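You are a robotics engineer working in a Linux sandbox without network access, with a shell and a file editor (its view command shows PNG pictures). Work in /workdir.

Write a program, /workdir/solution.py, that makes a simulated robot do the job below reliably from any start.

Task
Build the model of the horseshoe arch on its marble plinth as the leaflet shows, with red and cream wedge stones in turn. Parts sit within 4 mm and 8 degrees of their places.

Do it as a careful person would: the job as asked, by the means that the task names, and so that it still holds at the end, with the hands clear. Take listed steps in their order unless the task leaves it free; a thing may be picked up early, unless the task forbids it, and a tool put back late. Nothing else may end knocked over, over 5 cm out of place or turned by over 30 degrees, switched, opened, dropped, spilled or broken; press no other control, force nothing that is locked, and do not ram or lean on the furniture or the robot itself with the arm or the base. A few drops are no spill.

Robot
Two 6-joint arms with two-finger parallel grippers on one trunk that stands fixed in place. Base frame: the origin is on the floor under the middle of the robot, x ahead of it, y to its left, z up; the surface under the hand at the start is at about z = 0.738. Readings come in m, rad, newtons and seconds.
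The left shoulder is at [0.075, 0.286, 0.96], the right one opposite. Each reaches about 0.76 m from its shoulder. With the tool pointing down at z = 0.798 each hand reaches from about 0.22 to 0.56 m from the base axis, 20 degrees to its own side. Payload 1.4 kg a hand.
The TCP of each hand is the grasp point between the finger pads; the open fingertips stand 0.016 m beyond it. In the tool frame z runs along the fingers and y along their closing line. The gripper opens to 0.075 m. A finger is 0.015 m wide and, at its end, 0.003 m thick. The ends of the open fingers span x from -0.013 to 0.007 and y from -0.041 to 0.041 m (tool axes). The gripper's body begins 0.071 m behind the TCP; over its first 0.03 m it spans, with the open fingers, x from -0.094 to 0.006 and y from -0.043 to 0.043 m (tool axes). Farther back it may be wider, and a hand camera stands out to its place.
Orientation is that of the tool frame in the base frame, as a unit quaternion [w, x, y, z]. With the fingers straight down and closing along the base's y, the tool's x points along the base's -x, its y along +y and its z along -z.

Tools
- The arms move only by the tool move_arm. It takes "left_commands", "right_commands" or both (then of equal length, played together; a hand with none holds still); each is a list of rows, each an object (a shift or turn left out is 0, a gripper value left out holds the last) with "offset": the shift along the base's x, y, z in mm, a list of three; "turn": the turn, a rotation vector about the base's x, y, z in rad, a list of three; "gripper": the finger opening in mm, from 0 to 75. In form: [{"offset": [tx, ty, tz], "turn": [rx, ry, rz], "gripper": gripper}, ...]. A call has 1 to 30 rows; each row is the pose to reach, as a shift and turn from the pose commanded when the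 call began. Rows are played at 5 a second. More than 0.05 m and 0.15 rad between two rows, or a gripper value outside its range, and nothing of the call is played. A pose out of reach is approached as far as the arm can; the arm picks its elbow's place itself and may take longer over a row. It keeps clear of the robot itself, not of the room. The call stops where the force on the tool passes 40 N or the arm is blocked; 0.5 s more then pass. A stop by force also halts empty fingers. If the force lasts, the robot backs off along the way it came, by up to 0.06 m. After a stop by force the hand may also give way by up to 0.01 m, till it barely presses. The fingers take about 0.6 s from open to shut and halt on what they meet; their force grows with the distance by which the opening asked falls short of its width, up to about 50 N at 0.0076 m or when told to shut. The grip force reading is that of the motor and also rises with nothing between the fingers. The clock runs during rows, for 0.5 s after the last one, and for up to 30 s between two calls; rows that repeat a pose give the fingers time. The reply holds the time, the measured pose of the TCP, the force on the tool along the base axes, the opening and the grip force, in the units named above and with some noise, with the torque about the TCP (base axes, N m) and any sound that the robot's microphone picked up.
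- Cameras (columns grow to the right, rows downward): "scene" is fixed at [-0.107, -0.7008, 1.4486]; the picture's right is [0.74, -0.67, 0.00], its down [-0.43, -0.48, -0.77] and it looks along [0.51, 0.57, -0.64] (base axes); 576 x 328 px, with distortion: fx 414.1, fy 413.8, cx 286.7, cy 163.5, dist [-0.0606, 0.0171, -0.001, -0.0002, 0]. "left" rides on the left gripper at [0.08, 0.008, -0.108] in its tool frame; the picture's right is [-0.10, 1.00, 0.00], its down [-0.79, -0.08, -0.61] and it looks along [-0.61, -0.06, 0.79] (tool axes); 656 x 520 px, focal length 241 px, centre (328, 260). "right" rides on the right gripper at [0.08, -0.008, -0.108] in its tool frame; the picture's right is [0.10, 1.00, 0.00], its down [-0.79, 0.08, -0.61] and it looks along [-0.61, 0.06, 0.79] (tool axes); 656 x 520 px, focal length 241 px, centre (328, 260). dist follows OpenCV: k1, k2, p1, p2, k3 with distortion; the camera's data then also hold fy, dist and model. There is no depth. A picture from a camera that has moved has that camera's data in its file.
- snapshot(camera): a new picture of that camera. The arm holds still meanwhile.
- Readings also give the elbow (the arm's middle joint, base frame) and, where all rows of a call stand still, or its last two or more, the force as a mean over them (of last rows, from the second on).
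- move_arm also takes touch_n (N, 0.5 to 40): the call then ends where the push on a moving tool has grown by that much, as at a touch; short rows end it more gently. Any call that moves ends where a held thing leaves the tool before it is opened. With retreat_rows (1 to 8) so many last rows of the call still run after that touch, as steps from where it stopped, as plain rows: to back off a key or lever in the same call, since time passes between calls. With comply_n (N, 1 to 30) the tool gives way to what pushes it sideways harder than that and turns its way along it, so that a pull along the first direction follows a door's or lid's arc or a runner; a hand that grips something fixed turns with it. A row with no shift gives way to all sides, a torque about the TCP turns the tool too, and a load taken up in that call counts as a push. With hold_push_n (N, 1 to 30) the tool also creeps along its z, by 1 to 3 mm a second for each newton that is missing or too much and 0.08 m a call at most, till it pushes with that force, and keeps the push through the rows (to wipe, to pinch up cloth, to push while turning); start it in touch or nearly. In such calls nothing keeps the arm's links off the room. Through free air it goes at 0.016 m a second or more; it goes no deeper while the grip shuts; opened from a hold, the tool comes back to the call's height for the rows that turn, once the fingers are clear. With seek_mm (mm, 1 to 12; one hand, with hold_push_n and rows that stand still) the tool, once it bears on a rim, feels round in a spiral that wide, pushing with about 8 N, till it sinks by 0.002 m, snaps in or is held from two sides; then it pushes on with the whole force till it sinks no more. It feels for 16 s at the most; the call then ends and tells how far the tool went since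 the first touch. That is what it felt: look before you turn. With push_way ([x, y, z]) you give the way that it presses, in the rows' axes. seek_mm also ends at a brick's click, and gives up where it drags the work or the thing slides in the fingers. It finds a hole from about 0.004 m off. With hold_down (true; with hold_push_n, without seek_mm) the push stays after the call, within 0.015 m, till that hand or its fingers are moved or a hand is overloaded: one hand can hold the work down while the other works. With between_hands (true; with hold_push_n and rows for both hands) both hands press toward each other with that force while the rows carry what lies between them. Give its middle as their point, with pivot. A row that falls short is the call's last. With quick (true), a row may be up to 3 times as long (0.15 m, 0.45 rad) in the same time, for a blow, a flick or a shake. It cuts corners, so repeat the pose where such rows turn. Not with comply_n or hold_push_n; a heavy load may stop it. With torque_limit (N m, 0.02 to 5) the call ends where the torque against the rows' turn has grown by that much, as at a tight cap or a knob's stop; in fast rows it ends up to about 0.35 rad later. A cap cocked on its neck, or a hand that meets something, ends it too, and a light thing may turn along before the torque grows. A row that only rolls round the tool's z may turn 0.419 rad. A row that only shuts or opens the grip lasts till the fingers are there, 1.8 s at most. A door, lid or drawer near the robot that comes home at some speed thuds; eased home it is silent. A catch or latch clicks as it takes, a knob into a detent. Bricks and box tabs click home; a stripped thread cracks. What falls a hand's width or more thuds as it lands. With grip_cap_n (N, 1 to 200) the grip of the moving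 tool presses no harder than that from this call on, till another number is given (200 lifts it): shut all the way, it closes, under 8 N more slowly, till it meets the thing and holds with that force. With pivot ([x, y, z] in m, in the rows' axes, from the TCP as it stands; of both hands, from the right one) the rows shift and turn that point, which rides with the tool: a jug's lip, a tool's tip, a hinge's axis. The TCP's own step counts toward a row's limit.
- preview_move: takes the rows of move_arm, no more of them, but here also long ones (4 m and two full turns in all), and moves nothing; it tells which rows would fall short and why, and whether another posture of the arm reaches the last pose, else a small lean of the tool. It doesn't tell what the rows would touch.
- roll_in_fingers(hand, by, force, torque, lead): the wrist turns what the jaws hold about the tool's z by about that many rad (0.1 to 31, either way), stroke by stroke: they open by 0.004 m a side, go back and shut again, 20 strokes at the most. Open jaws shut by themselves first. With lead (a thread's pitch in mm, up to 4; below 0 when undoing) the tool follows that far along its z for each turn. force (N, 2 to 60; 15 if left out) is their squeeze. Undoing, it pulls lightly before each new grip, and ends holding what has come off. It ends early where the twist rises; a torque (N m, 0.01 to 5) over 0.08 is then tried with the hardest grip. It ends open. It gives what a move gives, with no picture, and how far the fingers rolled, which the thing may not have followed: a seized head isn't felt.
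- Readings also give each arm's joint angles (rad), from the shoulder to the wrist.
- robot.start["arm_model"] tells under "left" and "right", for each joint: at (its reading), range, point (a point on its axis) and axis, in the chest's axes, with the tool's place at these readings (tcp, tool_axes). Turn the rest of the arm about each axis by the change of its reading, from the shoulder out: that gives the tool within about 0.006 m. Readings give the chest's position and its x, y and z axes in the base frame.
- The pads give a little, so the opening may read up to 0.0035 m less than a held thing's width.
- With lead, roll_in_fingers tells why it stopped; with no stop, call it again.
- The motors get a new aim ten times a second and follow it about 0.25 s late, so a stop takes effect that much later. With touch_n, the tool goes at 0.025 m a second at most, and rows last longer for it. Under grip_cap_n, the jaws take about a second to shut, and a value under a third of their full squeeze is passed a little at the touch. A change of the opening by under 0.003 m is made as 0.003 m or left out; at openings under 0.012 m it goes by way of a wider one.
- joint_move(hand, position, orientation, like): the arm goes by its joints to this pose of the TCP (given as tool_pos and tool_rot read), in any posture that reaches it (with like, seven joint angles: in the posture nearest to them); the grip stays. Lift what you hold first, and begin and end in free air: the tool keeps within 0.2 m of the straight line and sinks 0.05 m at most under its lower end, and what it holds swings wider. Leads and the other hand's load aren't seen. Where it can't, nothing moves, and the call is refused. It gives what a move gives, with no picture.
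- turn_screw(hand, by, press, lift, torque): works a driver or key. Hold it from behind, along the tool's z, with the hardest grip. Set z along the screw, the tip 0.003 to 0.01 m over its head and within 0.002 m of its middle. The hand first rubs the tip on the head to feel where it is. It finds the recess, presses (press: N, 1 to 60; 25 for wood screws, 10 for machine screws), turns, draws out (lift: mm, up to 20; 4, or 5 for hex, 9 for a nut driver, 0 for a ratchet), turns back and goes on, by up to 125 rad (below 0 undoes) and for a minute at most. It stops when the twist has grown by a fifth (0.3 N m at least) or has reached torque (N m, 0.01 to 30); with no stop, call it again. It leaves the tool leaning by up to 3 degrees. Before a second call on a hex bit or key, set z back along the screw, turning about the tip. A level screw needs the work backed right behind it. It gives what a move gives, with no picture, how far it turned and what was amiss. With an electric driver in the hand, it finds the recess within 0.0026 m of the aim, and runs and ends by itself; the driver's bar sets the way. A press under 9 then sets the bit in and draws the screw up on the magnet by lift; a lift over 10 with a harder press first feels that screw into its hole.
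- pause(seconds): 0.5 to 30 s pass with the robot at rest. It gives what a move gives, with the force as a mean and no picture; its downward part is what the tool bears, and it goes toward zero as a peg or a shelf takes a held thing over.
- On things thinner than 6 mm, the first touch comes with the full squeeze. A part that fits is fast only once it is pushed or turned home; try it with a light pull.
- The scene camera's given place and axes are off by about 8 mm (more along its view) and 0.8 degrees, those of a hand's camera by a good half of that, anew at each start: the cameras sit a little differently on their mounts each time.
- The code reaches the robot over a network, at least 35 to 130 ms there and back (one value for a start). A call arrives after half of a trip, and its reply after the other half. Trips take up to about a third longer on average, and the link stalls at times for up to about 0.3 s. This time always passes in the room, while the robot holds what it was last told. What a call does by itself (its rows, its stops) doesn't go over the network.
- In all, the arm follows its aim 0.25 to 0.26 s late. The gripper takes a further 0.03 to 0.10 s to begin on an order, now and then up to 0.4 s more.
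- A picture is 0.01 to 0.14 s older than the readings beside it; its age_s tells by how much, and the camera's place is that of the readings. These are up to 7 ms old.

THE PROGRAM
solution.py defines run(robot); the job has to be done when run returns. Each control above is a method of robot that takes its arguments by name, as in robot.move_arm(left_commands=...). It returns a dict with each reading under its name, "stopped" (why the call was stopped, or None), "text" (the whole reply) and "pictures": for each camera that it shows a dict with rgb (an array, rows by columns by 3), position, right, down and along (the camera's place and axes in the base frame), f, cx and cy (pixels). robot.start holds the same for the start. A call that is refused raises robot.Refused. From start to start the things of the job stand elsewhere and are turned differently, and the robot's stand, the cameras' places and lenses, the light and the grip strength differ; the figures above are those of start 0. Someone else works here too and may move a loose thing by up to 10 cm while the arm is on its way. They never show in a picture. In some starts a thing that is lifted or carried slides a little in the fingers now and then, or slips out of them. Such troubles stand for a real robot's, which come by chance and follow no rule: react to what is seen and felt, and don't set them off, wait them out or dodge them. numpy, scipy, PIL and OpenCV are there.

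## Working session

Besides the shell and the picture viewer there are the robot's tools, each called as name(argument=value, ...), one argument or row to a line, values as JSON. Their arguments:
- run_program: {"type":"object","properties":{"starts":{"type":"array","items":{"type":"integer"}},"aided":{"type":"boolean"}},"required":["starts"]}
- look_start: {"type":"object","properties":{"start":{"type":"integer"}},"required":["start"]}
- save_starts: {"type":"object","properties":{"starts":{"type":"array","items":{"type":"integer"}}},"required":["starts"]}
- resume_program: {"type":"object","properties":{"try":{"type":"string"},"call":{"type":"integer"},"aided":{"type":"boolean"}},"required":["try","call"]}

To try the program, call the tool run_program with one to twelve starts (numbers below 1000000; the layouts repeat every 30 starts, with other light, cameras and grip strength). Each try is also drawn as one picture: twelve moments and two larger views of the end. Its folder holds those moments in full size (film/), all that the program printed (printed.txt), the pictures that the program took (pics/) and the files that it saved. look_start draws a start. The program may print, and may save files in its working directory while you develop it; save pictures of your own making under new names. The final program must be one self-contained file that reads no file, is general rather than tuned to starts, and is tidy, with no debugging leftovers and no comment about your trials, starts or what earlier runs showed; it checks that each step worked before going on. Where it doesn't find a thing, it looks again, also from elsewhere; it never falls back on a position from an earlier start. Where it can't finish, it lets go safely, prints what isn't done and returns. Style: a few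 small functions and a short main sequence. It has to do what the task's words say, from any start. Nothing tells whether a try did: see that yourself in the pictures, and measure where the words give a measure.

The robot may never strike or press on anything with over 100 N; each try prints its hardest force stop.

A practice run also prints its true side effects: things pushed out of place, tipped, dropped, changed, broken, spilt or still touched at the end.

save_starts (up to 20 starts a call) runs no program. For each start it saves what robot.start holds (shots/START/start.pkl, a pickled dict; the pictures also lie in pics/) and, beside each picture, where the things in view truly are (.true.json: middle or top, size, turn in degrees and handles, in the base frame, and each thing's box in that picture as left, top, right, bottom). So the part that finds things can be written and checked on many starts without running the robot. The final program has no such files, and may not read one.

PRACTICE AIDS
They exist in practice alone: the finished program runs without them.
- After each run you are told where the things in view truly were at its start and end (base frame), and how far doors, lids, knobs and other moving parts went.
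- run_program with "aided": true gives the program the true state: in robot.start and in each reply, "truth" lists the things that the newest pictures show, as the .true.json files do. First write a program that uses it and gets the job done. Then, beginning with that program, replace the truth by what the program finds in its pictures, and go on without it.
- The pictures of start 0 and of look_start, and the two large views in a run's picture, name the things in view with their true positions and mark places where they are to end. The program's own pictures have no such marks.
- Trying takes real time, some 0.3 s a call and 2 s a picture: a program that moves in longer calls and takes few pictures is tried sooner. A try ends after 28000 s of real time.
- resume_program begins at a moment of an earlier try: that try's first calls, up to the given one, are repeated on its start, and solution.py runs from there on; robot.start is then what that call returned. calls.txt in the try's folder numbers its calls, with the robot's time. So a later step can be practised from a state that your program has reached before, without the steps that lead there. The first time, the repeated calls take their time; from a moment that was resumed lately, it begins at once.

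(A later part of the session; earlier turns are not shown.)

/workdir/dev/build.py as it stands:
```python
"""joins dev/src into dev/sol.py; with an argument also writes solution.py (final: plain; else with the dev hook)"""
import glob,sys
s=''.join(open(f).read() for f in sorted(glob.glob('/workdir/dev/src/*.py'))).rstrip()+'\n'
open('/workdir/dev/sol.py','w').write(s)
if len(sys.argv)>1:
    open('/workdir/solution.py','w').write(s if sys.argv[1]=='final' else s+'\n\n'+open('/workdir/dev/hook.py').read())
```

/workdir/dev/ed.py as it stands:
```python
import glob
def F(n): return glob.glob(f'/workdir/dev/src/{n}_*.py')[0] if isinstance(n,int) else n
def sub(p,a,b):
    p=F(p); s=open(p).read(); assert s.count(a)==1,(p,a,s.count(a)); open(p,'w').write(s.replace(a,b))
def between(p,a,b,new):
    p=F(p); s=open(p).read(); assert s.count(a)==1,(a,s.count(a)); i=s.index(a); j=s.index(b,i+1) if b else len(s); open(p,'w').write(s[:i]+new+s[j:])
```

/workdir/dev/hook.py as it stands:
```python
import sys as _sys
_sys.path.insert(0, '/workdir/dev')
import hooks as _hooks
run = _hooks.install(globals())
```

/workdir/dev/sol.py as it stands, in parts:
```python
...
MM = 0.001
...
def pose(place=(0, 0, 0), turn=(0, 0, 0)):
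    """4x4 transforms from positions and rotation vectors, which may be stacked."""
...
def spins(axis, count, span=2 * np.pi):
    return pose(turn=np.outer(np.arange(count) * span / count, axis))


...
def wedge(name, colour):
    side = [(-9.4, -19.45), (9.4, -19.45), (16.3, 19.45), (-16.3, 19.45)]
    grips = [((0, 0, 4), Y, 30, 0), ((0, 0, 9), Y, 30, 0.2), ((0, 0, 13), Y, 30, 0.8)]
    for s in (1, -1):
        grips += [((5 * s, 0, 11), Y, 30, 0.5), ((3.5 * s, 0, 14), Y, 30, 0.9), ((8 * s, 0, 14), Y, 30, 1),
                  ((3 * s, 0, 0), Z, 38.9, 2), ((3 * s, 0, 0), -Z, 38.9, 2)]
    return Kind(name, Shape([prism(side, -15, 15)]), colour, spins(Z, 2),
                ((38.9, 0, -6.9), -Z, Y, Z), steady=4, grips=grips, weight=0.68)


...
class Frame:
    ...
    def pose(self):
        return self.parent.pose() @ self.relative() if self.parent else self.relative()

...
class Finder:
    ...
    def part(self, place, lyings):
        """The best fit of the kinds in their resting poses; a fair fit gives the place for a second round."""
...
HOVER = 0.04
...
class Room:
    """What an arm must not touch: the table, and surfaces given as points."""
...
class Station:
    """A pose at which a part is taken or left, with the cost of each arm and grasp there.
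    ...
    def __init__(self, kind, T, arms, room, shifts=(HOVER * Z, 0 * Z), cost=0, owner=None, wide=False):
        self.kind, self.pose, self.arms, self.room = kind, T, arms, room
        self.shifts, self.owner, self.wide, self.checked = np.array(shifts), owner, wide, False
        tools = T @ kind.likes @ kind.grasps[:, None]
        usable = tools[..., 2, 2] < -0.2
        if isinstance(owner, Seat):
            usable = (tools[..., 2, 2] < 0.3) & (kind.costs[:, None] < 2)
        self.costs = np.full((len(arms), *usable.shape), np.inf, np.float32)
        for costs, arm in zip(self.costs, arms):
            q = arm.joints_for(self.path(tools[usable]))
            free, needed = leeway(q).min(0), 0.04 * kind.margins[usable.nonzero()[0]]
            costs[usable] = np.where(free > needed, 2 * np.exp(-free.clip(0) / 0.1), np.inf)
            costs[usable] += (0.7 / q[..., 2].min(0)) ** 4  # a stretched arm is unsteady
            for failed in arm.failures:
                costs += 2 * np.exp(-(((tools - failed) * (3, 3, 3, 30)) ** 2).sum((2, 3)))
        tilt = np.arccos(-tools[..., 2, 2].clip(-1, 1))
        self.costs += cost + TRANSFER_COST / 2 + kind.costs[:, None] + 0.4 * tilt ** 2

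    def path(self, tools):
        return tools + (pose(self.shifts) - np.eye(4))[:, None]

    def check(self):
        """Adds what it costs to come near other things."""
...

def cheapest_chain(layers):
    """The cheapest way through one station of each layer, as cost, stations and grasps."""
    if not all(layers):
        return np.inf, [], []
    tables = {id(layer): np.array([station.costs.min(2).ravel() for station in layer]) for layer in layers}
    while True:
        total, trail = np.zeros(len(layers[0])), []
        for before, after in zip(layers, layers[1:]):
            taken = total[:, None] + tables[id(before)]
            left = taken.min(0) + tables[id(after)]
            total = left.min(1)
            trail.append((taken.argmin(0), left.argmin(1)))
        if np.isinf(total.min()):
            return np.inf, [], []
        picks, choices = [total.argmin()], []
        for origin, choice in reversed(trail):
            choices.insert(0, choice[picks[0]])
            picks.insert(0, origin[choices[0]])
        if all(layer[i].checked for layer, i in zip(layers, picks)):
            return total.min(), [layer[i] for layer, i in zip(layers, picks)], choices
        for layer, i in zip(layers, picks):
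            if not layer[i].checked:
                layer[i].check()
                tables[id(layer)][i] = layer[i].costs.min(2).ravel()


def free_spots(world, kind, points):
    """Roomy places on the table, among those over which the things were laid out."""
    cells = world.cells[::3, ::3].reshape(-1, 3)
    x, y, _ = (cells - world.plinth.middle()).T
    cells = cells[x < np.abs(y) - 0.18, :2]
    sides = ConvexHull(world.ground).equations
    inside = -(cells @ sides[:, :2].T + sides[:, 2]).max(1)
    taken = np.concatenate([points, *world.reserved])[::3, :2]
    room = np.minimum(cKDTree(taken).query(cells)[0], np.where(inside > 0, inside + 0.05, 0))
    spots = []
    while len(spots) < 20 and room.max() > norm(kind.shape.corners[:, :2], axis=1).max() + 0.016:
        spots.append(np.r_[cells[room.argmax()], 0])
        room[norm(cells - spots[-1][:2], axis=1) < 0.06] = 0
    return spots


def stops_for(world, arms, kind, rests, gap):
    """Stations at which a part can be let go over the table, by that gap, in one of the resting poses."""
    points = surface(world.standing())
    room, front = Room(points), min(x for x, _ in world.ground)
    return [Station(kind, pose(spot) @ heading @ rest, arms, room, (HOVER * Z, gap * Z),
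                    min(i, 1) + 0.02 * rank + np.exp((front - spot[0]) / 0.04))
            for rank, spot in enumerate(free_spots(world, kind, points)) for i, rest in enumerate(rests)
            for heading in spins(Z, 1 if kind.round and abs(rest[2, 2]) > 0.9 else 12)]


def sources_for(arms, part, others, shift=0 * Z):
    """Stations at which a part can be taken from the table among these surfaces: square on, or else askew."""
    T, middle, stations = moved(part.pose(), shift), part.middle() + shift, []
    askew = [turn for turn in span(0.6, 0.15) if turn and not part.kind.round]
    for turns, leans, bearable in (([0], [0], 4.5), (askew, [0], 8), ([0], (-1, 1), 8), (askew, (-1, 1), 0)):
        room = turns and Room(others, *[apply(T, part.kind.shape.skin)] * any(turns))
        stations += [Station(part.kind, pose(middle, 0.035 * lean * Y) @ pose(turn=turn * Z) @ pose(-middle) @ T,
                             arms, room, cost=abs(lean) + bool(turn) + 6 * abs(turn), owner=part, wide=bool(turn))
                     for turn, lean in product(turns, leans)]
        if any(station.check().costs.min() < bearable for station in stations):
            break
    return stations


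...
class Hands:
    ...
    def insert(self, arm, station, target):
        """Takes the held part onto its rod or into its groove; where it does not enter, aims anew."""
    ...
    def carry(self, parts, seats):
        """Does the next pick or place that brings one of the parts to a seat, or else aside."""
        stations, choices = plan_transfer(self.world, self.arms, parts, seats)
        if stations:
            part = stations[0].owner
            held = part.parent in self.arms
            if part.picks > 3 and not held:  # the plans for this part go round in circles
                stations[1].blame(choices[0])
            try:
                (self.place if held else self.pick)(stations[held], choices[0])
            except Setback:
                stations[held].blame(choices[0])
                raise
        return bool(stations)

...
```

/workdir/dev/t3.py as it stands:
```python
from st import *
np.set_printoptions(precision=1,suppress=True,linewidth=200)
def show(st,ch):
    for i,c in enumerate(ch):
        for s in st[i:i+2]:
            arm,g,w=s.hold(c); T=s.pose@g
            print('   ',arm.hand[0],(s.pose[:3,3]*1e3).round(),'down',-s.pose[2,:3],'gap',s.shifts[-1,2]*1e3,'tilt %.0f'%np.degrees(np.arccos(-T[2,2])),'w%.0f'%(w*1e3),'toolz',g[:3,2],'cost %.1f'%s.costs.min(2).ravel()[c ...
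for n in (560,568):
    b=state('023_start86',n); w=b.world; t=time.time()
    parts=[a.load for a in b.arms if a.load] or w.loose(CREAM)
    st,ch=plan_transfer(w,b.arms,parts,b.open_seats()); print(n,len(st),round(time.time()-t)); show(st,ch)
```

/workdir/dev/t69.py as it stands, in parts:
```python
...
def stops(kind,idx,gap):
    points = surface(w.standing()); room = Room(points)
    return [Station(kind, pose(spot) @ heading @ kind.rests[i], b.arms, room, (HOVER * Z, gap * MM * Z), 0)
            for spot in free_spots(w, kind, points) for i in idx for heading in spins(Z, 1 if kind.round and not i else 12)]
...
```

```bash
cd /workdir/dev; export OMP_NUM_THREADS=1; cat > /tmp/e.py <<'E'
import sys; sys.path.insert(0,'/workdir/dev')
from ed import *
sub(20,"((3 * s, 0, 0), Z, 38.9, 2), ((3 * s, 0, 0), -Z, 38.9, 2)]","((3 * s, 6, 0), Z, 38.9, 2), ((3 * s, 6, 0), -Z, 38.9, 2)]")
sub(50,"""        self.shifts, self.owner, self.wide, self.checked = np.array(shifts), owner, wide, False
""","""        self.shifts, self.owner, self.wide, self.checked = np.array(shifts), owner, wide, False
        self.again = self  # the station at which the part is taken after it was left here
""")
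between(50,"def cheapest_chain","def free_spots",'''def cheapest_chain(layers):
    """The cheapest way through one station of each layer, as cost, stations and grasps."""
    def leave_and_take(station):
        return station.costs.min(2).ravel(), station.again.costs.min(2).ravel()

    if not all(layers):
        return np.inf, [], []
    tables = {id(layer): np.array([leave_and_take(station) for station in layer]) for layer in layers}
    while True:
        total, trail = np.zeros(len(layers[0])), []
        for before, after in zip(layers, layers[1:]):
            taken = total[:, None] + tables[id(before)][:, 1]
            left = taken.min(0) + tables[id(after)][:, 0]
            total = left.min(1)
            trail.append((taken.argmin(0), left.argmin(1)))
        if np.isinf(total.min()):
            return np.inf, [], []
        picks, choices = [total.argmin()], []
        for origin, choice in reversed(trail):
            choices.insert(0, choice[picks[0]])
            picks.insert(0, origin[choices[0]])
        if all(layer[i].checked for layer, i in zip(layers, picks)):
            return total.min(), [layer[i] for layer, i in zip(layers, picks)], choices
        for layer, i in zip(layers, picks):
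            if not layer[i].checked:
                layer[i].check().again.check()
                tables[id(layer)][i] = leave_and_take(layer[i])


''')
between(50,"    room, front = Room(points), min(x","def sources_for",'''    room, front, stops = Room(points), min(x for x, _ in world.ground), []
    for (rank, spot), (i, rest) in product(enumerate(free_spots(world, kind, points)), enumerate(rests)):
        cost = min(i, 1) + 0.02 * rank + np.exp((front - spot[0]) / 0.04)
        for T in pose(spot) @ spins(Z, 1 if kind.round and abs(rest[2, 2]) > 0.9 else 12) @ rest:
            stops.append(Station(kind, T, arms, room, (HOVER * Z, gap * Z), cost))
            if gap > MM:
                stops[-1].again = Station(kind, T, arms, room, cost=cost)
    return stops


''')
sub(60,"if part.picks > 3 and not held:  #","if part.picks > 3:  #")
E
python /tmp/e.py; python build.py; python t3.py
```

```text
560 3 13
    r [ 453. -281.  753.] down [-0.  1. -0.] gap 0.0 tilt 54 w39 toolz [0.8 0.6 0. ] cost 4.0
    r [ 356. -208.  751.] down [ 1.  -0.  -0.2] gap 0.5 tilt 37 w39 toolz [0.8 0.6 0. ] cost 5.5
    r [ 356. -208.  751.] down [ 1.  -0.  -0.2] gap 0.5 tilt 8 w30 toolz [ 1.   0.  -0.3] cost 1.7
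    r [452.  36. 975.] down [-0.3 -0.  -0.9] gap 3.09269397701826 tilt 52 w30 toolz [-1.   0.  -0.3] cost 4.1
568 4 41
    r [ 454. -282.  789.] down [0. 1. 0.] gap 0.0 tilt 5 w39 toolz [0.1 1.  0. ] cost 0.0
    r [ 452. -280.  753.] down [-0.  1. -0.] gap 4.0 tilt 6 w39 toolz [0.1 1.  0. ] cost 5.6
    r [ 452. -280.  753.] down [-0.  1. -0.] gap 4.0 tilt 54 w39 toolz [0.8 0.6 0. ] cost 4.9
    r [ 404. -244.  751.] down [ 1.  -0.  -0.2] gap 4.0 tilt 37 w39 toolz [0.8 0.6 0. ] cost 4.0
    r [ 404. -244.  751.] down [ 1.  -0.  -0.2] gap 4.0 tilt 8 w30 toolz [ 1.   0.  -0.3] cost 1.6
    r [452.  36. 975.] down [-0.3 -0.  -0.9] gap 3.09269397701826 tilt 52 w30 toolz [-1.   0.  -0.3] cost 4.1
```

```bash
cd /workdir/dev; cat > cfg.json <<'E'
{"max_time":4500,"trace":["survey","look_at","inspect","pick","place","advance_to","push_home","set_aside","make_room","pull_rod","draw_plinth_near","fetch_shut_in","drag","raise_panel","free"],
"drop":{"foot":0.3,"shaft":0.3,"capital":0.3,"springer":0.3,"tympanum":0.6,"red":0.15,"cream":0.15}}
E
python build.py x; ls /workdir/STOP; df -h /workdir | tail -1
```

```text
/dev/vda        252G   18G   64G  22% /
ls: cannot access '/workdir/STOP': No such file or directory
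```

run_program(
  starts=[90,91,92,93,94,96,97,98,99,100,102,103],
  aided=true,
)

```text
start 90: the program ran to its end; ended at 818 s after 259 calls; force stops 0; side effects: none; picture: runs/024_start90/film.png
truly, at the start (base frame, m): marble plinth middle [0.526, -0.241, 0.829], turned 88.0 degrees; column foot middle [0.279, -0.046, 0.757], turned -4.0 degrees; column shaft middle [0.348, -0.311, 0.784], turned -164.0 degrees; column capital middle [0.37, -0.027, 0.762], turned 177.0 degrees; springer block middle [0.639, -0.037, 0.767], turned 98.0 degrees; column foot middle [0.608, -0.641, 0.757], turned -87.0 degrees; column shaft middle [0.469, -0.717, 0.784], turned -31.0 degrees; column capital middle [0.458, -0.427, 0.762], turned -112.0 degrees; springer block middle [0.426, -0.569, 0.767], turned -90.0 degrees; tympanum panel middle [0.557, 0.08, 0.794], turned 20.0 degrees; red wedge stone middle [0.294, -0.121, 0.762], turned -70.0 degrees; cream wedge stone middle [0.389, -0.403, 0.762], turned -78.0 degrees; red wedge stone middle [0.532, -0.034, 0.762], turned -64.0 degrees; cream wedge stone middle [0.388, -0.477, 0.762], turned -79.0 degrees; red wedge stone middle [0.412, -0.252, 0.762], turned -58.0 degrees; cream wedge stone middle [0.438, -0.134, 0.762], turned -92.0 degrees
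truly, at the end (base frame, m): marble plinth middle [0.515, -0.242, 0.829], turned 72.0 degrees; column foot middle [0.492, -0.311, 0.779], turned -84.0 degrees; column shaft middle [0.348, -0.311, 0.784], turned -164.0 degrees; column capital middle [0.37, -0.027, 0.762], turned 177.0 degrees; springer block middle [0.639, -0.037, 0.767], turned 98.0 degrees; column foot middle [0.365, -0.114, 0.757], turned 117.0 degrees; column capital middle [0.458, -0.427, 0.762], turned -112.0 degrees; springer block middle [0.426, -0.569, 0.767], turned -90.0 degrees; tympanum panel middle [0.557, 0.08, 0.794], turned 20.0 degrees; red wedge stone middle [0.294, -0.121, 0.762], turned -70.0 degrees; cream wedge stone middle [0.389, -0.403, 0.762], turned -78.0 degrees; red wedge stone middle [0.532, -0.034, 0.762], turned -64.0 degrees; cream wedge stone middle [0.388, -0.477, 0.762], turned -79.0 degrees; red wedge stone middle [0.412, -0.252, 0.762], turned -58.0 degrees; cream wedge stone middle [0.438, -0.134, 0.762], turned -92.0 degrees; red wedge stone middle [0.559, -0.577, 0.762], turned -60.0 degrees
/workdir/dev/hooks.py:95: RuntimeWarning: invalid value encountered in arccos
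  return f"{arm.hand} tilt {np.degrees(np.arccos(-T[2,2])):.0f} grip {G['apply'](g,G['PINCH'])*1e3} w{w*1e3:.0f} cost {st.costs.min(2).ravel()[ch]:.1f} q {np.degrees(arm.joints_for(T)).round()}"
4 setbacks; calls 259 pics 81 cpu 704 MB 346 real 2052; Not in place: column foot, column shaft, column shaft, column capital, column capital, springer block, springer block, tympanum panel, red wedge stone, red wedge stone, cream wedge stone, cream wedge stone, red wedge stone, red wedge stone, cream wedge stone, cream wedge stone, red wedge stone

start 91: the program ran to its end; ended at 1278 s after 559 calls; force stops 0; side effects: none; picture: runs/024_start91/film.png
truly, at the start (base frame, m): marble plinth middle [0.447, -0.021, 0.814], turned -95.0 degrees; column foot middle [0.582, 0.044, 0.742], turned -99.0 degrees; column shaft middle [0.546, 0.324, 0.769], turned 74.0 degrees; column capital middle [0.48, 0.362, 0.746], turned -179.0 degrees; springer block middle [0.611, 0.193, 0.752], turned 98.0 degrees; column foot middle [0.51, -0.407, 0.742], turned 81.0 degrees; column shaft middle [0.37, -0.371, 0.769], turned -121.0 degrees; column capital middle [0.514, -0.343, 0.746], turned 96.0 degrees; springer block middle [0.372, -0.453, 0.752], turned -112.0 degrees; tympanum panel middle [0.325, 0.33, 0.778], turned 11.0 degrees; red wedge stone middle [0.313, 0.151, 0.746], turned -74.0 degrees; cream wedge stone middle [0.44, -0.251, 0.746], turned -57.0 degrees; red wedge stone middle [0.55, 0.225, 0.746], turned -90.0 degrees; cream wedge stone middle [0.311, -0.282, 0.746], turned -117.0 degrees; red wedge stone middle [0.341, -0.132, 0.746], turned -100.0 degrees; cream wedge stone middle [0.384, 0.208, 0.746], turned -118.0 degrees
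truly, at the end (base frame, m): marble plinth middle [0.447, -0.021, 0.814], turned -95.0 degrees; column shaft middle [0.454, 0.051, 0.807], turned 54.0 degrees; column capital middle [0.454, 0.05, 0.854], turned 91.0 degrees; springer block middle [0.453, 0.046, 0.884], turned 85.0 degrees; column foot middle [0.441, -0.094, 0.764], turned 119.0 degrees; column shaft middle [0.441, -0.093, 0.807], turned -84.0 degrees; column capital middle [0.44, -0.093, 0.854], turned 132.0 degrees; springer block middle [0.441, -0.089, 0.884], turned -97.0 degrees; tympanum panel middle [0.447, -0.021, 0.918], turned 85.0 degrees; red wedge stone middle [0.454, 0.052, 0.914], turned -95.0 degrees; cream wedge stone middle [0.449, 0.004, 0.971], turned 85.0 degrees; red wedge stone middle [0.443, -0.069, 0.958], turned 85.0 degrees; cream wedge stone middle [0.441, -0.085, 0.938], turned -95.0 degrees; red wedge stone middle [0.44, -0.094, 0.914], turned -95.0 degrees; cream wedge stone middle [0.444, -0.046, 0.971], turned 85.0 degrees; red wedge stone middle [0.447, -0.021, 0.975], turned 85.0 degrees
6 setbacks; calls 559 pics 194 cpu 290 MB 272 real 2000; The arch is built.

start 92: the program ran to its end; ended at 1321 s after 604 calls; force stops 0; side effects: none; picture: runs/024_start92/film.png
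truly, at the start (base frame, m): marble plinth middle [0.524, 0.047, 0.818], turned -125.0 degrees; column foot middle [0.528, 0.404, 0.746], turned 124.0 degrees; column shaft middle [0.435, 0.453, 0.773], turned -6.0 degrees; column capital middle [0.703, 0.401, 0.75], turned -175.0 degrees; springer block middle [0.488, 0.231, 0.756], turned -147.0 degrees; column foot middle [0.387, -0.338, 0.746], turned 179.0 degrees; column shaft middle [0.622, -0.165, 0.773], turned 109.0 degrees; column capital middle [0.636, -0.226, 0.75], turned 171.0 degrees; springer block middle [0.487, -0.139, 0.756], turned 59.0 degrees; tympanum panel middle [0.432, 0.538, 0.782], turned -159.0 degrees; red wedge stone middle [0.359, 0.217, 0.751], turned -110.0 degrees; cream wedge stone middle [0.396, -0.14, 0.751], turned -82.0 degrees; red wedge stone middle [0.629, 0.322, 0.751], turned -123.0 degrees; cream wedge stone middle [0.426, -0.248, 0.751], turned -110.0 degrees; red wedge stone middle [0.336, 0.019, 0.751], turned -74.0 degrees; cream wedge stone middle [0.455, 0.315, 0.751], turned -107.0 degrees
truly, at the end (base frame, m): marble plinth middle [0.488, 0.066, 0.818], turned -143.0 degrees; column foot middle [0.546, 0.11, 0.768], turned 79.0 degrees; column shaft middle [0.431, 0.022, 0.811], turned -59.0 degrees; column capital middle [0.546, 0.11, 0.858], turned 148.0 degrees; springer block middle [0.434, 0.025, 0.888], turned -143.0 degrees; column foot middle [0.431, 0.022, 0.768], turned 84.0 degrees; column shaft middle [0.546, 0.109, 0.811], turned 115.0 degrees; column capital middle [0.43, 0.022, 0.858], turned -155.0 degrees; springer block middle [0.542, 0.107, 0.888], turned 37.0 degrees; tympanum panel middle [0.487, 0.066, 0.923], turned -143.0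 degrees; red wedge stone middle [0.556, 0.12, 0.919], turned -138.0 degrees; red wedge stone middle [0.516, 0.35, 0.751], turned -120.0 degrees; cream wedge stone middle [0.422, -0.249, 0.751], turned -108.0 degrees; red wedge stone middle [0.336, 0.019, 0.751], turned -74.0 degrees; cream wedge stone middle [0.432, 0.232, 0.751], turned -179.0 degrees; red wedge stone middle [0.533, 0.101, 0.943], turned -143.0 degrees
5 setbacks; calls 604 pics 204 cpu 273 MB 278 real 2056; Not in place: red wedge stone, cream wedge stone, cream wedge stone, red wedge stone, red wedge stone, cream wedge stone, cream wedge stone, red wedge stone

start 93: the program ran to its end; ended at 3109 s after 1253 calls; force stops 0; side effects: none; picture: runs/024_start93/film.png
truly, at the start (base frame, m): marble plinth middle [0.605, 0.116, 0.825], turned -84.0 degrees; column foot middle [0.584, 0.389, 0.753], turned -99.0 degrees; column shaft middle [0.393, 0.157, 0.78], turned 53.0 degrees; column capital middle [0.647, 0.545, 0.757], turned -156.0 degrees; springer block middle [0.5, 0.45, 0.763], turned -152.0 degrees; column foot middle [0.719, -0.263, 0.753], turned -75.0 degrees; column shaft middle [0.563, -0.122, 0.78], turned 64.0 degrees; column capital middle [0.639, -0.168, 0.757], turned -146.0 degrees; springer block middle [0.561, -0.206, 0.763], turned 109.0 degrees; tympanum panel middle [0.478, 0.583, 0.789], turned 141.0 degrees; red wedge stone middle [0.465, 0.278, 0.758], turned -118.0 degrees; cream wedge stone middle [0.45, 0.036, 0.758], turned -63.0 degrees; red wedge stone middle [0.636, 0.342, 0.758], turned -95.0 degrees; cream wedge stone middle [0.487, -0.165, 0.758], turned -81.0 degrees; red wedge stone middle [0.461, 0.13, 0.758], turned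 -74.0 degrees; cream wedge stone middle [0.567, 0.31, 0.758], turned -120.0 degrees
truly, at the end (base frame, m): marble plinth middle [0.565, 0.117, 0.825], turned -82.0 degrees; column foot middle [0.554, 0.189, 0.775], turned -128.0 degrees; column shaft middle [0.555, 0.188, 0.818], turned 28.0 degrees; column capital middle [0.555, 0.188, 0.865], turned -68.0 degrees; springer block middle [0.555, 0.185, 0.895], turned 98.0 degrees; column foot middle [0.575, 0.047, 0.775], turned -43.0 degrees; column shaft middle [0.575, 0.046, 0.818], turned 74.0 degrees; column capital middle [0.574, 0.046, 0.865], turned -139.0 degrees; springer block middle [0.574, 0.05, 0.895], turned -82.0 degrees; tympanum panel middle [0.564, 0.118, 0.93], turned 99.0 degrees; red wedge stone middle [0.553, 0.19, 0.926], turned -82.0 degrees; cream wedge stone middle [0.56, 0.143, 0.982], turned 99.0 degrees; red wedge stone middle [0.565, 0.117, 0.986], turned 98.0 degrees; cream wedge stone middle [0.575, 0.053, 0.949], turned 99.0 degrees; red wedge stone middle [0.557, 0.165, 0.969], turned -81.0 degrees; cream wedge stone middle [0.568, 0.092, 0.982], turned 99.0 degrees
15 setbacks; calls 1253 pics 427 cpu 1134 MB 525 real 4394; The arch is built.

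start 94: the program ran to its end; ended at 852 s after 395 calls; force stops 0; side effects: none; picture: runs/024_start94/film.png
truly, at the start (base frame, m): marble plinth middle [0.551, 0.004, 0.812], turned -92.0 degrees; column foot middle [0.516, 0.494, 0.74], turned -80.0 degrees; column shaft middle [0.362, 0.273, 0.767], turned 56.0 degrees; column capital middle [0.553, 0.28, 0.744], turned -128.0 degrees; springer block middle [0.593, 0.453, 0.75], turned 34.0 degrees; column foot middle [0.552, -0.191, 0.74], turned 99.0 degrees; column shaft middle [0.608, -0.39, 0.767], turned -106.0 degrees; column capital middle [0.575, -0.29, 0.744], turned -58.0 degrees; springer block middle [0.591, -0.477, 0.75], turned 55.0 degrees; tympanum panel middle [0.447, 0.312, 0.776], turned 115.0 degrees; red wedge stone middle [0.397, 0.153, 0.744], turned -102.0 degrees; cream wedge stone middle [0.466, -0.211, 0.744], turned -109.0 degrees; red wedge stone middle [0.557, 0.188, 0.744], turned -79.0 degrees; cream wedge stone middle [0.381, -0.289, 0.744], turned -104.0 degrees; red wedge stone middle [0.412, -0.05, 0.744], turned -83.0 degrees; cream wedge stone middle [0.458, 0.175, 0.744], turned -95.0 degrees
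truly, at the end (base frame, m): marble plinth middle [0.515, 0.002, 0.812], turned -93.0 degrees; column foot middle [0.518, 0.073, 0.762], turned -116.0 degrees; column shaft middle [0.517, 0.074, 0.805], turned 95.0 degrees; column capital middle [0.518, 0.074, 0.852], turned -175.0 degrees; springer block middle [0.511, -0.066, 0.882], turned -93.0 degrees; column foot middle [0.512, -0.07, 0.762], turned 98.0 degrees; column shaft middle [0.511, -0.07, 0.805], turned -63.0 degrees; column capital middle [0.511, -0.071, 0.852], turned -43.0 degrees; springer block middle [0.517, 0.069, 0.882], turned 87.0 degrees; tympanum panel middle [0.385, 0.084, 0.75], turned 145.0 degrees; red wedge stone middle [0.395, 0.162, 0.744], turned -110.0 degrees; cream wedge stone middle [0.466, -0.211, 0.744], turned -109.0 degrees; red wedge stone middle [0.557, 0.188, 0.744], turned -79.0 degrees; cream wedge stone middle [0.381, -0.289, 0.744], turned -104.0 degrees; red wedge stone middle [0.412, -0.05, 0.744], turned -83.0 degrees; cream wedge stone middle [0.458, 0.175, 0.744], turned -95.0 degrees
12 setbacks; calls 395 pics 120 cpu 147 MB 337 real 1276; Not in place: tympanum panel, red wedge stone, red wedge stone, cream wedge stone, cream wedge stone, red wedge stone, red wedge stone, cream wedge stone, cream wedge stone, red wedge stone

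start 96: the program ran to its end; ended at 1894 s after 779 calls; force stops 0; side effects: none; picture: runs/024_start96/film.png
truly, at the start (base frame, m): marble plinth middle [0.479, -0.019, 0.815], turned -100.0 degrees; column foot middle [0.447, 0.36, 0.743], turned 95.0 degrees; column shaft middle [0.499, 0.237, 0.77], turned -129.0 degrees; column capital middle [0.599, 0.031, 0.747], turned 4.0 degrees; springer block middle [0.75, 0.371, 0.753], turned 1.0 degrees; column foot middle [0.51, -0.349, 0.743], turned -5.0 degrees; column shaft middle [0.679, -0.267, 0.77], turned 134.0 degrees; column capital middle [0.613, -0.176, 0.747], turned -88.0 degrees; springer block middle [0.469, -0.533, 0.753], turned 105.0 degrees; tympanum panel middle [0.543, 0.389, 0.779], turned -128.0 degrees; red wedge stone middle [0.37, 0.238, 0.747], turned -129.0 degrees; cream wedge stone middle [0.452, -0.204, 0.747], turned -98.0 degrees; red wedge stone middle [0.643, 0.166, 0.747], turned -89.0 degrees; cream wedge stone middle [0.33, -0.268, 0.747], turned -106.0 degrees; red wedge stone middle [0.35, -0.041, 0.747], turned -81.0 degrees; cream wedge stone middle [0.423, 0.175, 0.747], turned -93.0 degrees
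truly, at the end (base frame, m): marble plinth middle [0.479, -0.019, 0.815], turned -100.0 degrees; column foot middle [0.492, 0.051, 0.765], turned 66.0 degrees; column shaft middle [0.491, 0.052, 0.808], turned -143.0 degrees; column capital middle [0.491, 0.052, 0.855], turned 9.0 degrees; springer block middle [0.49, 0.048, 0.885], turned 81.0 degrees; column foot middle [0.467, -0.09, 0.765], turned 171.0 degrees; column shaft middle [0.467, -0.09, 0.808], turned -139.0 degrees; column capital middle [0.467, -0.091, 0.855], turned -49.0 degrees; springer block middle [0.467, -0.086, 0.885], turned -100.0 degrees; tympanum panel middle [0.478, -0.02, 0.919], turned 81.0 degrees; red wedge stone middle [0.49, 0.053, 0.915], turned -99.0 degrees; cream wedge stone middle [0.467, -0.083, 0.939], turned -100.0 degrees; red wedge stone middle [0.478, -0.02, 0.976], turned -100.0 degrees; cream wedge stone middle [0.482, 0.005, 0.972], turned 81.0 degrees; red wedge stone middle [0.471, -0.067, 0.959], turned -100.0 degrees; cream wedge stone middle [0.474, -0.045, 0.972], turned 80.0 degrees
13 setbacks; calls 779 pics 260 cpu 441 MB 364 real 2713; The arch is built.

start 97: the program ran to its end; ended at 1095 s after 450 calls; force stops 0; side effects: none; picture: runs/024_start97/film.png
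truly, at the start (base frame, m): marble plinth middle [0.474, 0.026, 0.821], turned -96.0 degrees; column foot middle [0.446, 0.279, 0.749], turned -150.0 degrees; column shaft middle [0.532, 0.213, 0.776], turned -132.0 degrees; column capital middle [0.424, 0.381, 0.754], turned 118.0 degrees; springer block middle [0.65, 0.408, 0.759], turned 107.0 degrees; column foot middle [0.424, -0.337, 0.749], turned -118.0 degrees; column shaft middle [0.532, -0.158, 0.776], turned 53.0 degrees; column capital middle [0.481, -0.222, 0.754], turned -177.0 degrees; springer block middle [0.353, -0.37, 0.759], turned 127.0 degrees; tympanum panel middle [0.319, 0.313, 0.786], turned -80.0 degrees; red wedge stone middle [0.31, 0.158, 0.754], turned -67.0 degrees; cream wedge stone middle [0.415, -0.164, 0.754], turned -99.0 degrees; red wedge stone middle [0.569, 0.28, 0.754], turned -102.0 degrees; cream wedge stone middle [0.405, -0.249, 0.754], turned -123.0 degrees; red wedge stone middle [0.479, -0.156, 0.754], turned -68.0 degrees; cream wedge stone middle [0.396, 0.198, 0.754], turned -82.0 degrees
truly, at the end (base frame, m): marble plinth middle [0.474, 0.026, 0.821], turned -96.0 degrees; column foot middle [0.481, 0.097, 0.771], turned -20.0 degrees; column shaft middle [0.481, 0.098, 0.815], turned -145.0 degrees; column capital middle [0.481, 0.098, 0.862], turned 81.0 degrees; springer block middle [0.481, 0.093, 0.892], turned 83.0 degrees; column foot middle [0.466, -0.046, 0.771], turned 117.0 degrees; column shaft middle [0.465, -0.045, 0.815], turned 53.0 degrees; column capital middle [0.466, -0.045, 0.862], turned -168.0 degrees; springer block middle [0.466, -0.041, 0.891], turned -96.0 degrees; tympanum panel middle [0.473, 0.026, 0.926], turned -96.0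 degrees; red wedge stone middle [0.31, 0.158, 0.754], turned -67.0 degrees; cream wedge stone middle [0.415, -0.164, 0.754], turned -99.0 degrees; red wedge stone middle [0.569, 0.28, 0.754], turned -102.0 degrees; cream wedge stone middle [0.405, -0.249, 0.754], turned -123.0 degrees; red wedge stone middle [0.479, -0.156, 0.754], turned -68.0 degrees; cream wedge stone middle [0.396, 0.198, 0.754], turned -82.0 degrees
11 setbacks; calls 450 pics 164 cpu 357 MB 269 real 1872; Not in place: springer block, tympanum panel, red wedge stone, red wedge stone, cream wedge stone, cream wedge stone, red wedge stone, red wedge stone, cream wedge stone, cream wedge stone, red wedge stone

start 98: the program ran to its end; ended at 1807 s after 669 calls; force stops 0; side effects: none; picture: runs/024_start98/film.png
truly, at the start (base frame, m): marble plinth middle [0.498, -0.049, 0.821], turned -104.0 degrees; column foot middle [0.547, 0.173, 0.749], turned 56.0 degrees; column shaft middle [0.434, 0.363, 0.776], turned -95.0 degrees; column capital middle [0.586, 0.268, 0.753], turned 89.0 degrees; springer block middle [0.509, 0.381, 0.759], turned 8.0 degrees; column foot middle [0.606, -0.15, 0.749], turned -178.0 degrees; column shaft middle [0.626, -0.238, 0.776], turned 34.0 degrees; column capital middle [0.362, -0.198, 0.753], turned 8.0 degrees; springer block middle [0.459, -0.414, 0.759], turned -165.0 degrees; tympanum panel middle [0.351, 0.39, 0.785], turned 67.0 degrees; red wedge stone middle [0.447, 0.246, 0.753], turned -86.0 degrees; cream wedge stone middle [0.467, -0.272, 0.753], turned -118.0 degrees; red wedge stone middle [0.517, 0.256, 0.753], turned -83.0 degrees; cream wedge stone middle [0.366, -0.292, 0.753], turned -116.0 degrees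; red wedge stone middle [0.387, -0.065, 0.753], turned -78.0 degrees; cream wedge stone middle [0.427, 0.168, 0.753], turned -102.0 degrees
truly, at the end (base frame, m): marble plinth middle [0.498, -0.049, 0.821], turned -104.0 degrees; column foot middle [0.516, 0.021, 0.771], turned 85.0 degrees; column shaft middle [0.516, 0.021, 0.814], turned -121.0 degrees; springer block middle [0.514, 0.016, 0.891], turned 75.0 degrees; column foot middle [0.481, -0.119, 0.771], turned 156.0 degrees; column shaft middle [0.48, -0.119, 0.814], turned 59.0 degrees; springer block middle [0.481, -0.115, 0.891], turned -104.0 degrees; tympanum panel middle [0.39, 0.266, 0.775], turned 52.0 degrees; red wedge stone middle [0.453, 0.242, 0.753], turned -86.0 degrees; cream wedge stone middle [0.467, -0.272, 0.753], turned -118.0 degrees; red wedge stone middle [0.517, 0.256, 0.753], turned -83.0 degrees; cream wedge stone middle [0.366, -0.292, 0.753], turned -116.0 degrees; red wedge stone middle [0.387, -0.065, 0.753], turned -78.0 degrees; cream wedge stone middle [0.427, 0.168, 0.753], turned -102.0 degrees; red wedge stone middle [0.568, -0.303, 0.753], turned -107.0 degrees; cream wedge stone middle [0.367, 0.014, 0.753], turned -82.0 degrees
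12 setbacks; calls 669 pics 234 cpu 638 MB 264 real 2685; Not in place: tympanum panel, red wedge stone, red wedge stone, cream wedge stone, cream wedge stone, red wedge stone, red wedge stone, cream wedge stone, cream wedge stone, red wedge stone

start 99: the program ran to its end; ended at 703 s after 310 calls; force stops 0; side effects: none; picture: runs/024_start99/film.png
truly, at the start (base frame, m): marble plinth middle [0.461, 0.027, 0.819], turned -94.0 degrees; column foot middle [0.489, 0.412, 0.747], turned -171.0 degrees; column shaft middle [0.408, 0.278, 0.774], turned 12.0 degrees; column capital middle [0.479, 0.278, 0.752], turned -117.0 degrees; springer block middle [0.331, 0.131, 0.757], turned 172.0 degrees; column foot middle [0.333, -0.327, 0.747], turned -49.0 degrees; column shaft middle [0.465, -0.412, 0.774], turned 92.0 degrees; column capital middle [0.34, -0.246, 0.752], turned 106.0 degrees; springer block middle [0.444, -0.318, 0.757], turned 146.0 degrees; tympanum panel middle [0.244, 0.443, 0.784], turned -82.0 degrees; red wedge stone middle [0.251, 0.19, 0.752], turned -93.0 degrees; cream wedge stone middle [0.33, -0.025, 0.752], turned -56.0 degrees; red wedge stone middle [0.423, 0.35, 0.752], turned -102.0 degrees; cream wedge stone middle [0.38, -0.156, 0.752], turned -89.0 degrees; red wedge stone middle [0.262, 0.007, 0.752], turned -76.0 degrees; cream wedge stone middle [0.316, 0.228, 0.752], turned -58.0 degrees
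truly, at the end (base frame, m): marble plinth middle [0.461, 0.027, 0.819], turned -94.0 degrees; column foot middle [0.466, 0.098, 0.769], turned 130.0 degrees; column shaft middle [0.466, 0.098, 0.812], turned 45.0 degrees; column capital middle [0.465, 0.098, 0.859], turned -134.0 degrees; springer block middle [0.465, 0.095, 0.889], turned 86.0 degrees; column foot middle [0.457, -0.045, 0.769], turned -156.0 degrees; column shaft middle [0.456, -0.045, 0.812], turned 136.0 degrees; column capital middle [0.456, -0.045, 0.859], turned -132.0 degrees; springer block middle [0.457, -0.041, 0.889], turned -94.0 degrees; tympanum panel middle [0.494, 0.315, 0.758], turned 4.0 degrees; red wedge stone middle [0.251, 0.19, 0.752], turned -93.0 degrees; cream wedge stone middle [0.33, -0.025, 0.752], turned -56.0 degrees; red wedge stone middle [0.415, 0.356, 0.752], turned -120.0 degrees; cream wedge stone middle [0.38, -0.156, 0.752], turned -89.0 degrees; red wedge stone middle [0.262, 0.007, 0.752], turned -76.0 degrees; cream wedge stone middle [0.316, 0.228, 0.752], turned -58.0 degrees
4 setbacks; calls 310 pics 101 cpu 162 MB 270 real 1126; Not in place: tympanum panel, red wedge stone, red wedge stone, cream wedge stone, cream wedge stone, red wedge stone, red wedge stone, cream wedge stone, cream wedge stone, red wedge stone

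start 100: the program ran to its end; ended at 401 s after 170 calls; force stops 0; side effects: none; picture: runs/024_start100/film.png
truly, at the start (base frame, m): marble plinth middle [0.537, 0.043, 0.82], turned -98.0 degrees; column foot middle [0.754, 0.336, 0.748], turned 72.0 degrees; column shaft middle [0.616, -0.06, 0.775], turned 74.0 degrees; column capital middle [0.492, 0.419, 0.752], turned 36.0 degrees; springer block middle [0.461, 0.313, 0.758], turned 68.0 degrees; column foot middle [0.522, -0.237, 0.748], turned -102.0 degrees; column shaft middle [0.488, -0.368, 0.775], turned -4.0 degrees; column capital middle [0.343, -0.22, 0.752], turned 53.0 degrees; springer block middle [0.589, -0.323, 0.758], turned -116.0 degrees; tympanum panel middle [0.63, 0.392, 0.784], turned -109.0 degrees; red wedge stone middle [0.439, 0.156, 0.752], turned -86.0 degrees; cream wedge stone middle [0.451, -0.204, 0.752], turned -127.0 degrees; red wedge stone middle [0.575, 0.255, 0.752], turned -128.0 degrees; cream wedge stone middle [0.462, -0.307, 0.752], turned -117.0 degrees; red wedge stone middle [0.493, -0.131, 0.752], turned -90.0 degrees; cream wedge stone middle [0.441, 0.243, 0.752], turned -96.0 degrees
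truly, at the end (base frame, m): marble plinth middle [0.525, 0.056, 0.82], turned -87.0 degrees; column foot middle [0.754, 0.336, 0.748], turned 72.0 degrees; column shaft middle [0.616, -0.06, 0.775], turned 74.0 degrees; column capital middle [0.492, 0.419, 0.752], turned 36.0 degrees; springer block middle [0.461, 0.313, 0.758], turned 68.0 degrees; column foot middle [0.528, -0.017, 0.77], turned -95.0 degrees; column shaft middle [0.488, -0.368, 0.775], turned -4.0 degrees; column capital middle [0.343, -0.22, 0.752], turned 53.0 degrees; springer block middle [0.589, -0.323, 0.758], turned -116.0 degrees; tympanum panel middle [0.63, 0.392, 0.784], turned -109.0 degrees; red wedge stone middle [0.439, 0.156, 0.752], turned -86.0 degrees; cream wedge stone middle [0.451, -0.204, 0.752], turned -127.0 degrees; red wedge stone middle [0.575, 0.255, 0.752], turned -128.0 degrees; cream wedge stone middle [0.462, -0.307, 0.752], turned -117.0 degrees; red wedge stone middle [0.493, -0.131, 0.752], turned -90.0 degrees; cream wedge stone middle [0.441, 0.243, 0.752], turned -96.0 degrees
1 setbacks; calls 170 pics 52 cpu 60 MB 280 real 541; Not in place: column foot, column shaft, column shaft, column capital, column capital, springer block, springer block, tympanum panel, red wedge stone, red wedge stone, cream wedge stone, cream wedge stone, red wedge stone, red wedge stone, cream wedge stone, cream wedge stone, red wedge stone

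start 102: the program ran to its end; ended at 2264 s after 1014 calls; force stops 0; side effects: none; picture: runs/024_start102/film.png
truly, at the start (base frame, m): marble plinth middle [0.484, 0.04, 0.815], turned -85.0 degrees; column foot middle [0.367, 0.325, 0.743], turned 50.0 degrees; column shaft middle [0.488, 0.259, 0.77], turned -43.0 degrees; column capital middle [0.528, 0.338, 0.747], turned -137.0 degrees; springer block middle [0.654, 0.36, 0.753], turned -40.0 degrees; column foot middle [0.434, -0.343, 0.743], turned -101.0 degrees; column shaft middle [0.596, -0.113, 0.77], turned 47.0 degrees; column capital middle [0.511, -0.171, 0.747], turned 88.0 degrees; springer block middle [0.65, -0.306, 0.753], turned 42.0 degrees; tympanum panel middle [0.448, 0.424, 0.78], turned -97.0 degrees; red wedge stone middle [0.381, 0.226, 0.748], turned -72.0 degrees; cream wedge stone middle [0.432, -0.151, 0.748], turned -91.0 degrees; red wedge stone middle [0.629, 0.241, 0.748], turned -70.0 degrees; cream wedge stone middle [0.418, -0.27, 0.748], turned -67.0 degrees; red wedge stone middle [0.379, -0.071, 0.748], turned -76.0 degrees; cream wedge stone middle [0.439, 0.229, 0.748], turned -91.0 degrees
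truly, at the end (base frame, m): marble plinth middle [0.484, 0.04, 0.815], turned -85.0 degrees; column foot middle [0.479, 0.112, 0.765], turned 23.0 degrees; column shaft middle [0.479, 0.112, 0.808], turned -68.0 degrees; column capital middle [0.479, 0.111, 0.855], turned -167.0 degrees; springer block middle [0.489, -0.028, 0.885], turned -86.0 degrees; column capital middle [0.489, -0.032, 0.855], turned 124.0 degrees; springer block middle [0.479, 0.108, 0.885], turned 96.0 degrees; tympanum panel middle [0.484, 0.039, 0.92], turned 94.0 degrees; red wedge stone middle [0.478, 0.115, 0.916], turned -83.0 degrees; cream wedge stone middle [0.487, 0.014, 0.972], turned 94.0 degrees; red wedge stone middle [0.481, 0.087, 0.959], turned 96.0 degrees; cream wedge stone middle [0.489, -0.025, 0.94], turned -86.0 degrees; red wedge stone middle [0.489, -0.034, 0.916], turned -86.0 degrees; cream wedge stone middle [0.479, 0.104, 0.939], turned -84.0 degrees; cream wedge stone middle [0.483, 0.065, 0.972], turned -86.0 degrees; red wedge stone middle [0.487, -0.008, 0.959], turned -86.0 degrees
14 setbacks; calls 1014 pics 358 cpu 494 MB 269 real 3119; Not in place: red wedge stone

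start 103: the program ran to its end; ended at 2305 s after 972 calls; force stops 0; side effects: arch wedge5 was dropped, not set down; arch wedge1 was dropped, not set down; arch wedge4 was dropped, not set down; arch shaft1 was dropped, not set down; arch springer0 was dropped, not set down; picture: runs/024_start103/film.png
truly, at the start (base frame, m): marble plinth middle [0.517, -0.072, 0.813], turned -85.0 degrees; column foot middle [0.638, 0.109, 0.741], turned -142.0 degrees; column shaft middle [0.546, 0.121, 0.768], turned 10.0 degrees; column capital middle [0.576, 0.301, 0.745], turned 172.0 degrees; springer block middle [0.65, 0.348, 0.751], turned 144.0 degrees; column foot middle [0.55, -0.258, 0.741], turned 20.0 degrees; column shaft middle [0.417, -0.418, 0.768], turned 126.0 degrees; column capital middle [0.65, -0.249, 0.745], turned 33.0 degrees; springer block middle [0.546, -0.45, 0.751], turned 109.0 degrees; tympanum panel middle [0.368, 0.309, 0.777], turned -146.0 degrees; red wedge stone middle [0.38, 0.123, 0.745], turned -60.0 degrees; cream wedge stone middle [0.499, -0.325, 0.745], turned -103.0 degrees; red wedge stone middle [0.587, 0.215, 0.745], turned -56.0 degrees; cream wedge stone middle [0.472, -0.249, 0.745], turned -59.0 degrees; red wedge stone middle [0.405, -0.156, 0.745], turned -57.0 degrees; cream wedge stone middle [0.491, 0.142, 0.745], turned -78.0 degrees
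truly, at the end (base frame, m): marble plinth middle [0.498, -0.075, 0.813], turned -90.0 degrees; column foot middle [0.499, -0.003, 0.763], turned 151.0 degrees; column shaft middle [0.498, -0.003, 0.806], turned -20.0 degrees; column foot middle [0.497, -0.147, 0.763], turned -112.0 degrees; column shaft middle [0.498, -0.147, 0.806], turned 180.0 degrees; column capital middle [0.497, -0.147, 0.853], turned 30.0 degrees; springer block middle [0.497, -0.143, 0.883], turned -90.0 degrees; tympanum panel middle [0.497, -0.076, 0.917], turned 90.0 degrees; cream wedge stone middle [0.688, -0.137, 0.752], turned 175.0 degrees; red wedge stone middle [0.497, -0.124, 0.957], turned 90.0 degrees; red wedge stone middle [0.42, -0.18, 0.748], turned 3.0 degrees; cream wedge stone middle [0.497, -0.05, 0.97], turned 90.0 degrees; red wedge stone middle [0.497, -0.028, 0.957], turned 90.0 degrees; cream wedge stone middle [0.497, -0.14, 0.937], turned 90.0 degrees; red wedge stone middle [0.497, -0.15, 0.913], turned -90.0 degrees
17 setbacks; calls 972 pics 334 cpu 545 MB 286 real 3022; Not in place: cream wedge stone, red wedge stone
```

```bash
cd /workdir/dev; export OMP_NUM_THREADS=1; cat lg.sh; for r in ../runs/024_*; do echo "== $r"; grep -E "DEV DROP|PRINT" $r/log.txt | awk '{$2="";$3="";print}' | sed 's/PRINT Setback://; s/wedge stone//' | cut -c1-70 | tr -s ' ' | tr '\n' ';'; echo; done
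```

```text
#!/bin/bash
# lg.sh RUN from to [width] [grep -v pattern]
awk -v a=$2 -v b=$3 '$1>=a && $1<=b {$2="";$3="";print}' /workdir/runs/$1/log.txt | grep -vE "${5:-== advance|-> True|plan_transfer|END seat}" | sed -E 's/ +/ /g; s/\[ /[/g; s/\. / /g; s/\.\]/]/g' | cut -c1-${4:-140}
== ../runs/024_start100
170 the hand does not get to its place;170 PRINT Not in place: column foot, column shaft, column shaft, col;
== ../runs/024_start102
158 DEV DROP;162 the column capital slipped out of the fingers;286 DEV DROP;288 the red slipped out of the fingers;370 DEV DROP;374 the cream slipped out of the fingers;443 DEV DROP;447 the cream slipped out of the fingers;465 DEV DROP;467 the red slipped out of the fingers;663 a red was not found;706 a red was not found;750 a red was not found;794 a red was not found;838 a red was not found;882 a red was not found;926 a red was not found;970 a red was not found;1014 a red was not found;1014 PRINT Not in place: red ;
== ../runs/024_start103
96 DEV DROP;100 the column foot slipped out of the fingers;117 DEV DROP;121 the column shaft slipped out of the fingers;236 DEV DROP;238 the springer block slipped out of the fingers;259 the springer block is not where it was;366 DEV DROP;368 the cream slipped out of the fingers;445 DEV DROP;447 the cream slipped out of the fingers;525 DEV DROP;527 the red slipped out of the fingers;585 DEV DROP;587 the cream slipped out of the fingers;620 a cream was not found;664 a cream was not found;708 a cream was not found;752 a cream was not found;796 a cream was not found;840 a cream was not found;884 a cream was not found;928 a cream was not found;972 a cream was not found;972 PRINT Not in place: cream , red wedge stone;
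== ../runs/024_start90
70 a pose was out of reach;77 the column foot is not where it was;91 a pose was out of reach;128 DEV DROP;130 the column foot slipped out of the fingers;259 PRINT Not in place: column foot, column shaft, column shaft, col;
== ../runs/024_start91
73 DEV DROP;77 the column foot slipped out of the fingers;178 DEV DROP;180 the column capital slipped out of the fingers;220 DEV DROP;224 the springer block slipped out of the fingers;267 DEV DROP;271 the tympanum panel slipped out of the fingers;282 the springer block is not on its seat;360 DEV DROP;362 the cream slipped out of the fingers;559 PRINT The arch is built.;
== ../runs/024_start92
102 DEV DROP;104 the column foot slipped out of the fingers;313 DEV DROP;315 the tympanum panel slipped out of the fingers;410 DEV DROP;412 the cream slipped out of the fingers;474 DEV DROP;476 the red slipped out of the fingers;553 the red slid in the fingers;604 PRINT Not in place: red , cream wedge stone, cream wedge stone, ;
== ../runs/024_start93
100 DEV DROP;104 the column foot slipped out of the fingers;121 DEV DROP;125 the column shaft slipped out of the fingers;194 the column capital slipped out of the fingers;551 DEV DROP;553 the cream slipped out of the fingers;605 the cream had to be dragged;666 DEV DROP;669 the cream slipped out of the fingers;780 the red slipped out of the fingers;808 the red slipped out of the fingers;890 DEV DROP;893 the red slipped out of the fingers;921 DEV DROP;923 the red slipped out of the fingers;969 DEV DROP;972 the red slipped out of the fingers;1015 DEV DROP;1017 the red slipped out of the fingers;1092 DEV DROP;1095 the red slipped out of the fingers;1123 the red slipped out of the fingers;1129 the red does not show where it was;1253 PRINT The arch is built.;
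== ../runs/024_start94
208 DEV DROP;210 the column capital slipped out of the fingers;249 the column capital slipped out of the fingers;356 DEV DROP;358 the tympanum panel slipped out of the fingers;371 a pose was out of reach;374 a pose was out of reach;377 a pose was out of reach;380 a pose was out of reach;383 a pose was out of reach;386 a pose was out of reach;389 a pose was out of reach;392 a pose was out of reach;395 a pose was out of reach;395 PRINT Not in place: tympanum panel, red , red wedge stone, cream;
== ../runs/024_start96
131 DEV DROP;133 the column shaft slipped out of the fingers;179 a column shaft was not found;229 the column shaft had to be dragged;242 the column shaft had to be dragged;255 the column shaft had to be dragged;270 the column shaft had to be dragged;283 the column shaft had to be dragged;296 the column shaft had to be dragged;382 DEV DROP;386 the column capital slipped out of the fingers;430 DEV DROP;432 the springer block slipped out of the fingers;473 DEV DROP;475 the tympanum panel slipped out of the fingers;720 DEV DROP;722 the red slipped out of the fingers;738 DEV DROP;740 the red slipped out of the fingers;779 PRINT The arch is built.;
== ../runs/024_start97
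266 DEV DROP;270 the tympanum panel slipped out of the fingers;280 the springer block is not on its seat;294 the springer block is not on its seat;310 the springer block is not on its seat;326 the springer block is not on its seat;371 a springer block was not found;386 the springer block is not on its seat;402 the springer block is not on its seat;418 the springer block is not on its seat;434 the springer block is not on its seat;450 the springer block is not on its seat;450 PRINT Not in place: springer block, tympanum panel, red , red we;
== ../runs/024_start98
57 the column foot does not show where it was;97 the column shaft slipped out of the fingers;266 DEV DROP;268 the tympanum panel slipped out of the fingers;315 a tympanum panel was not found;359 a tympanum panel was not found;403 a tympanum panel was not found;449 a tympanum panel was not found;493 a tympanum panel was not found;537 a tympanum panel was not found;581 a tympanum panel was not found;625 a tympanum panel was not found;669 a tympanum panel was not found;669 PRINT Not in place: tympanum panel, red , red wedge stone, cream;
== ../runs/024_start99
95 DEV DROP;97 the column shaft slipped out of the fingers;194 the column capital slid in the fingers;218 DEV DROP;220 the springer block slipped out of the fingers;304 DEV DROP;306 the tympanum panel slipped out of the fingers;310 PRINT Not in place: tympanum panel, red , red wedge stone, cream;
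```

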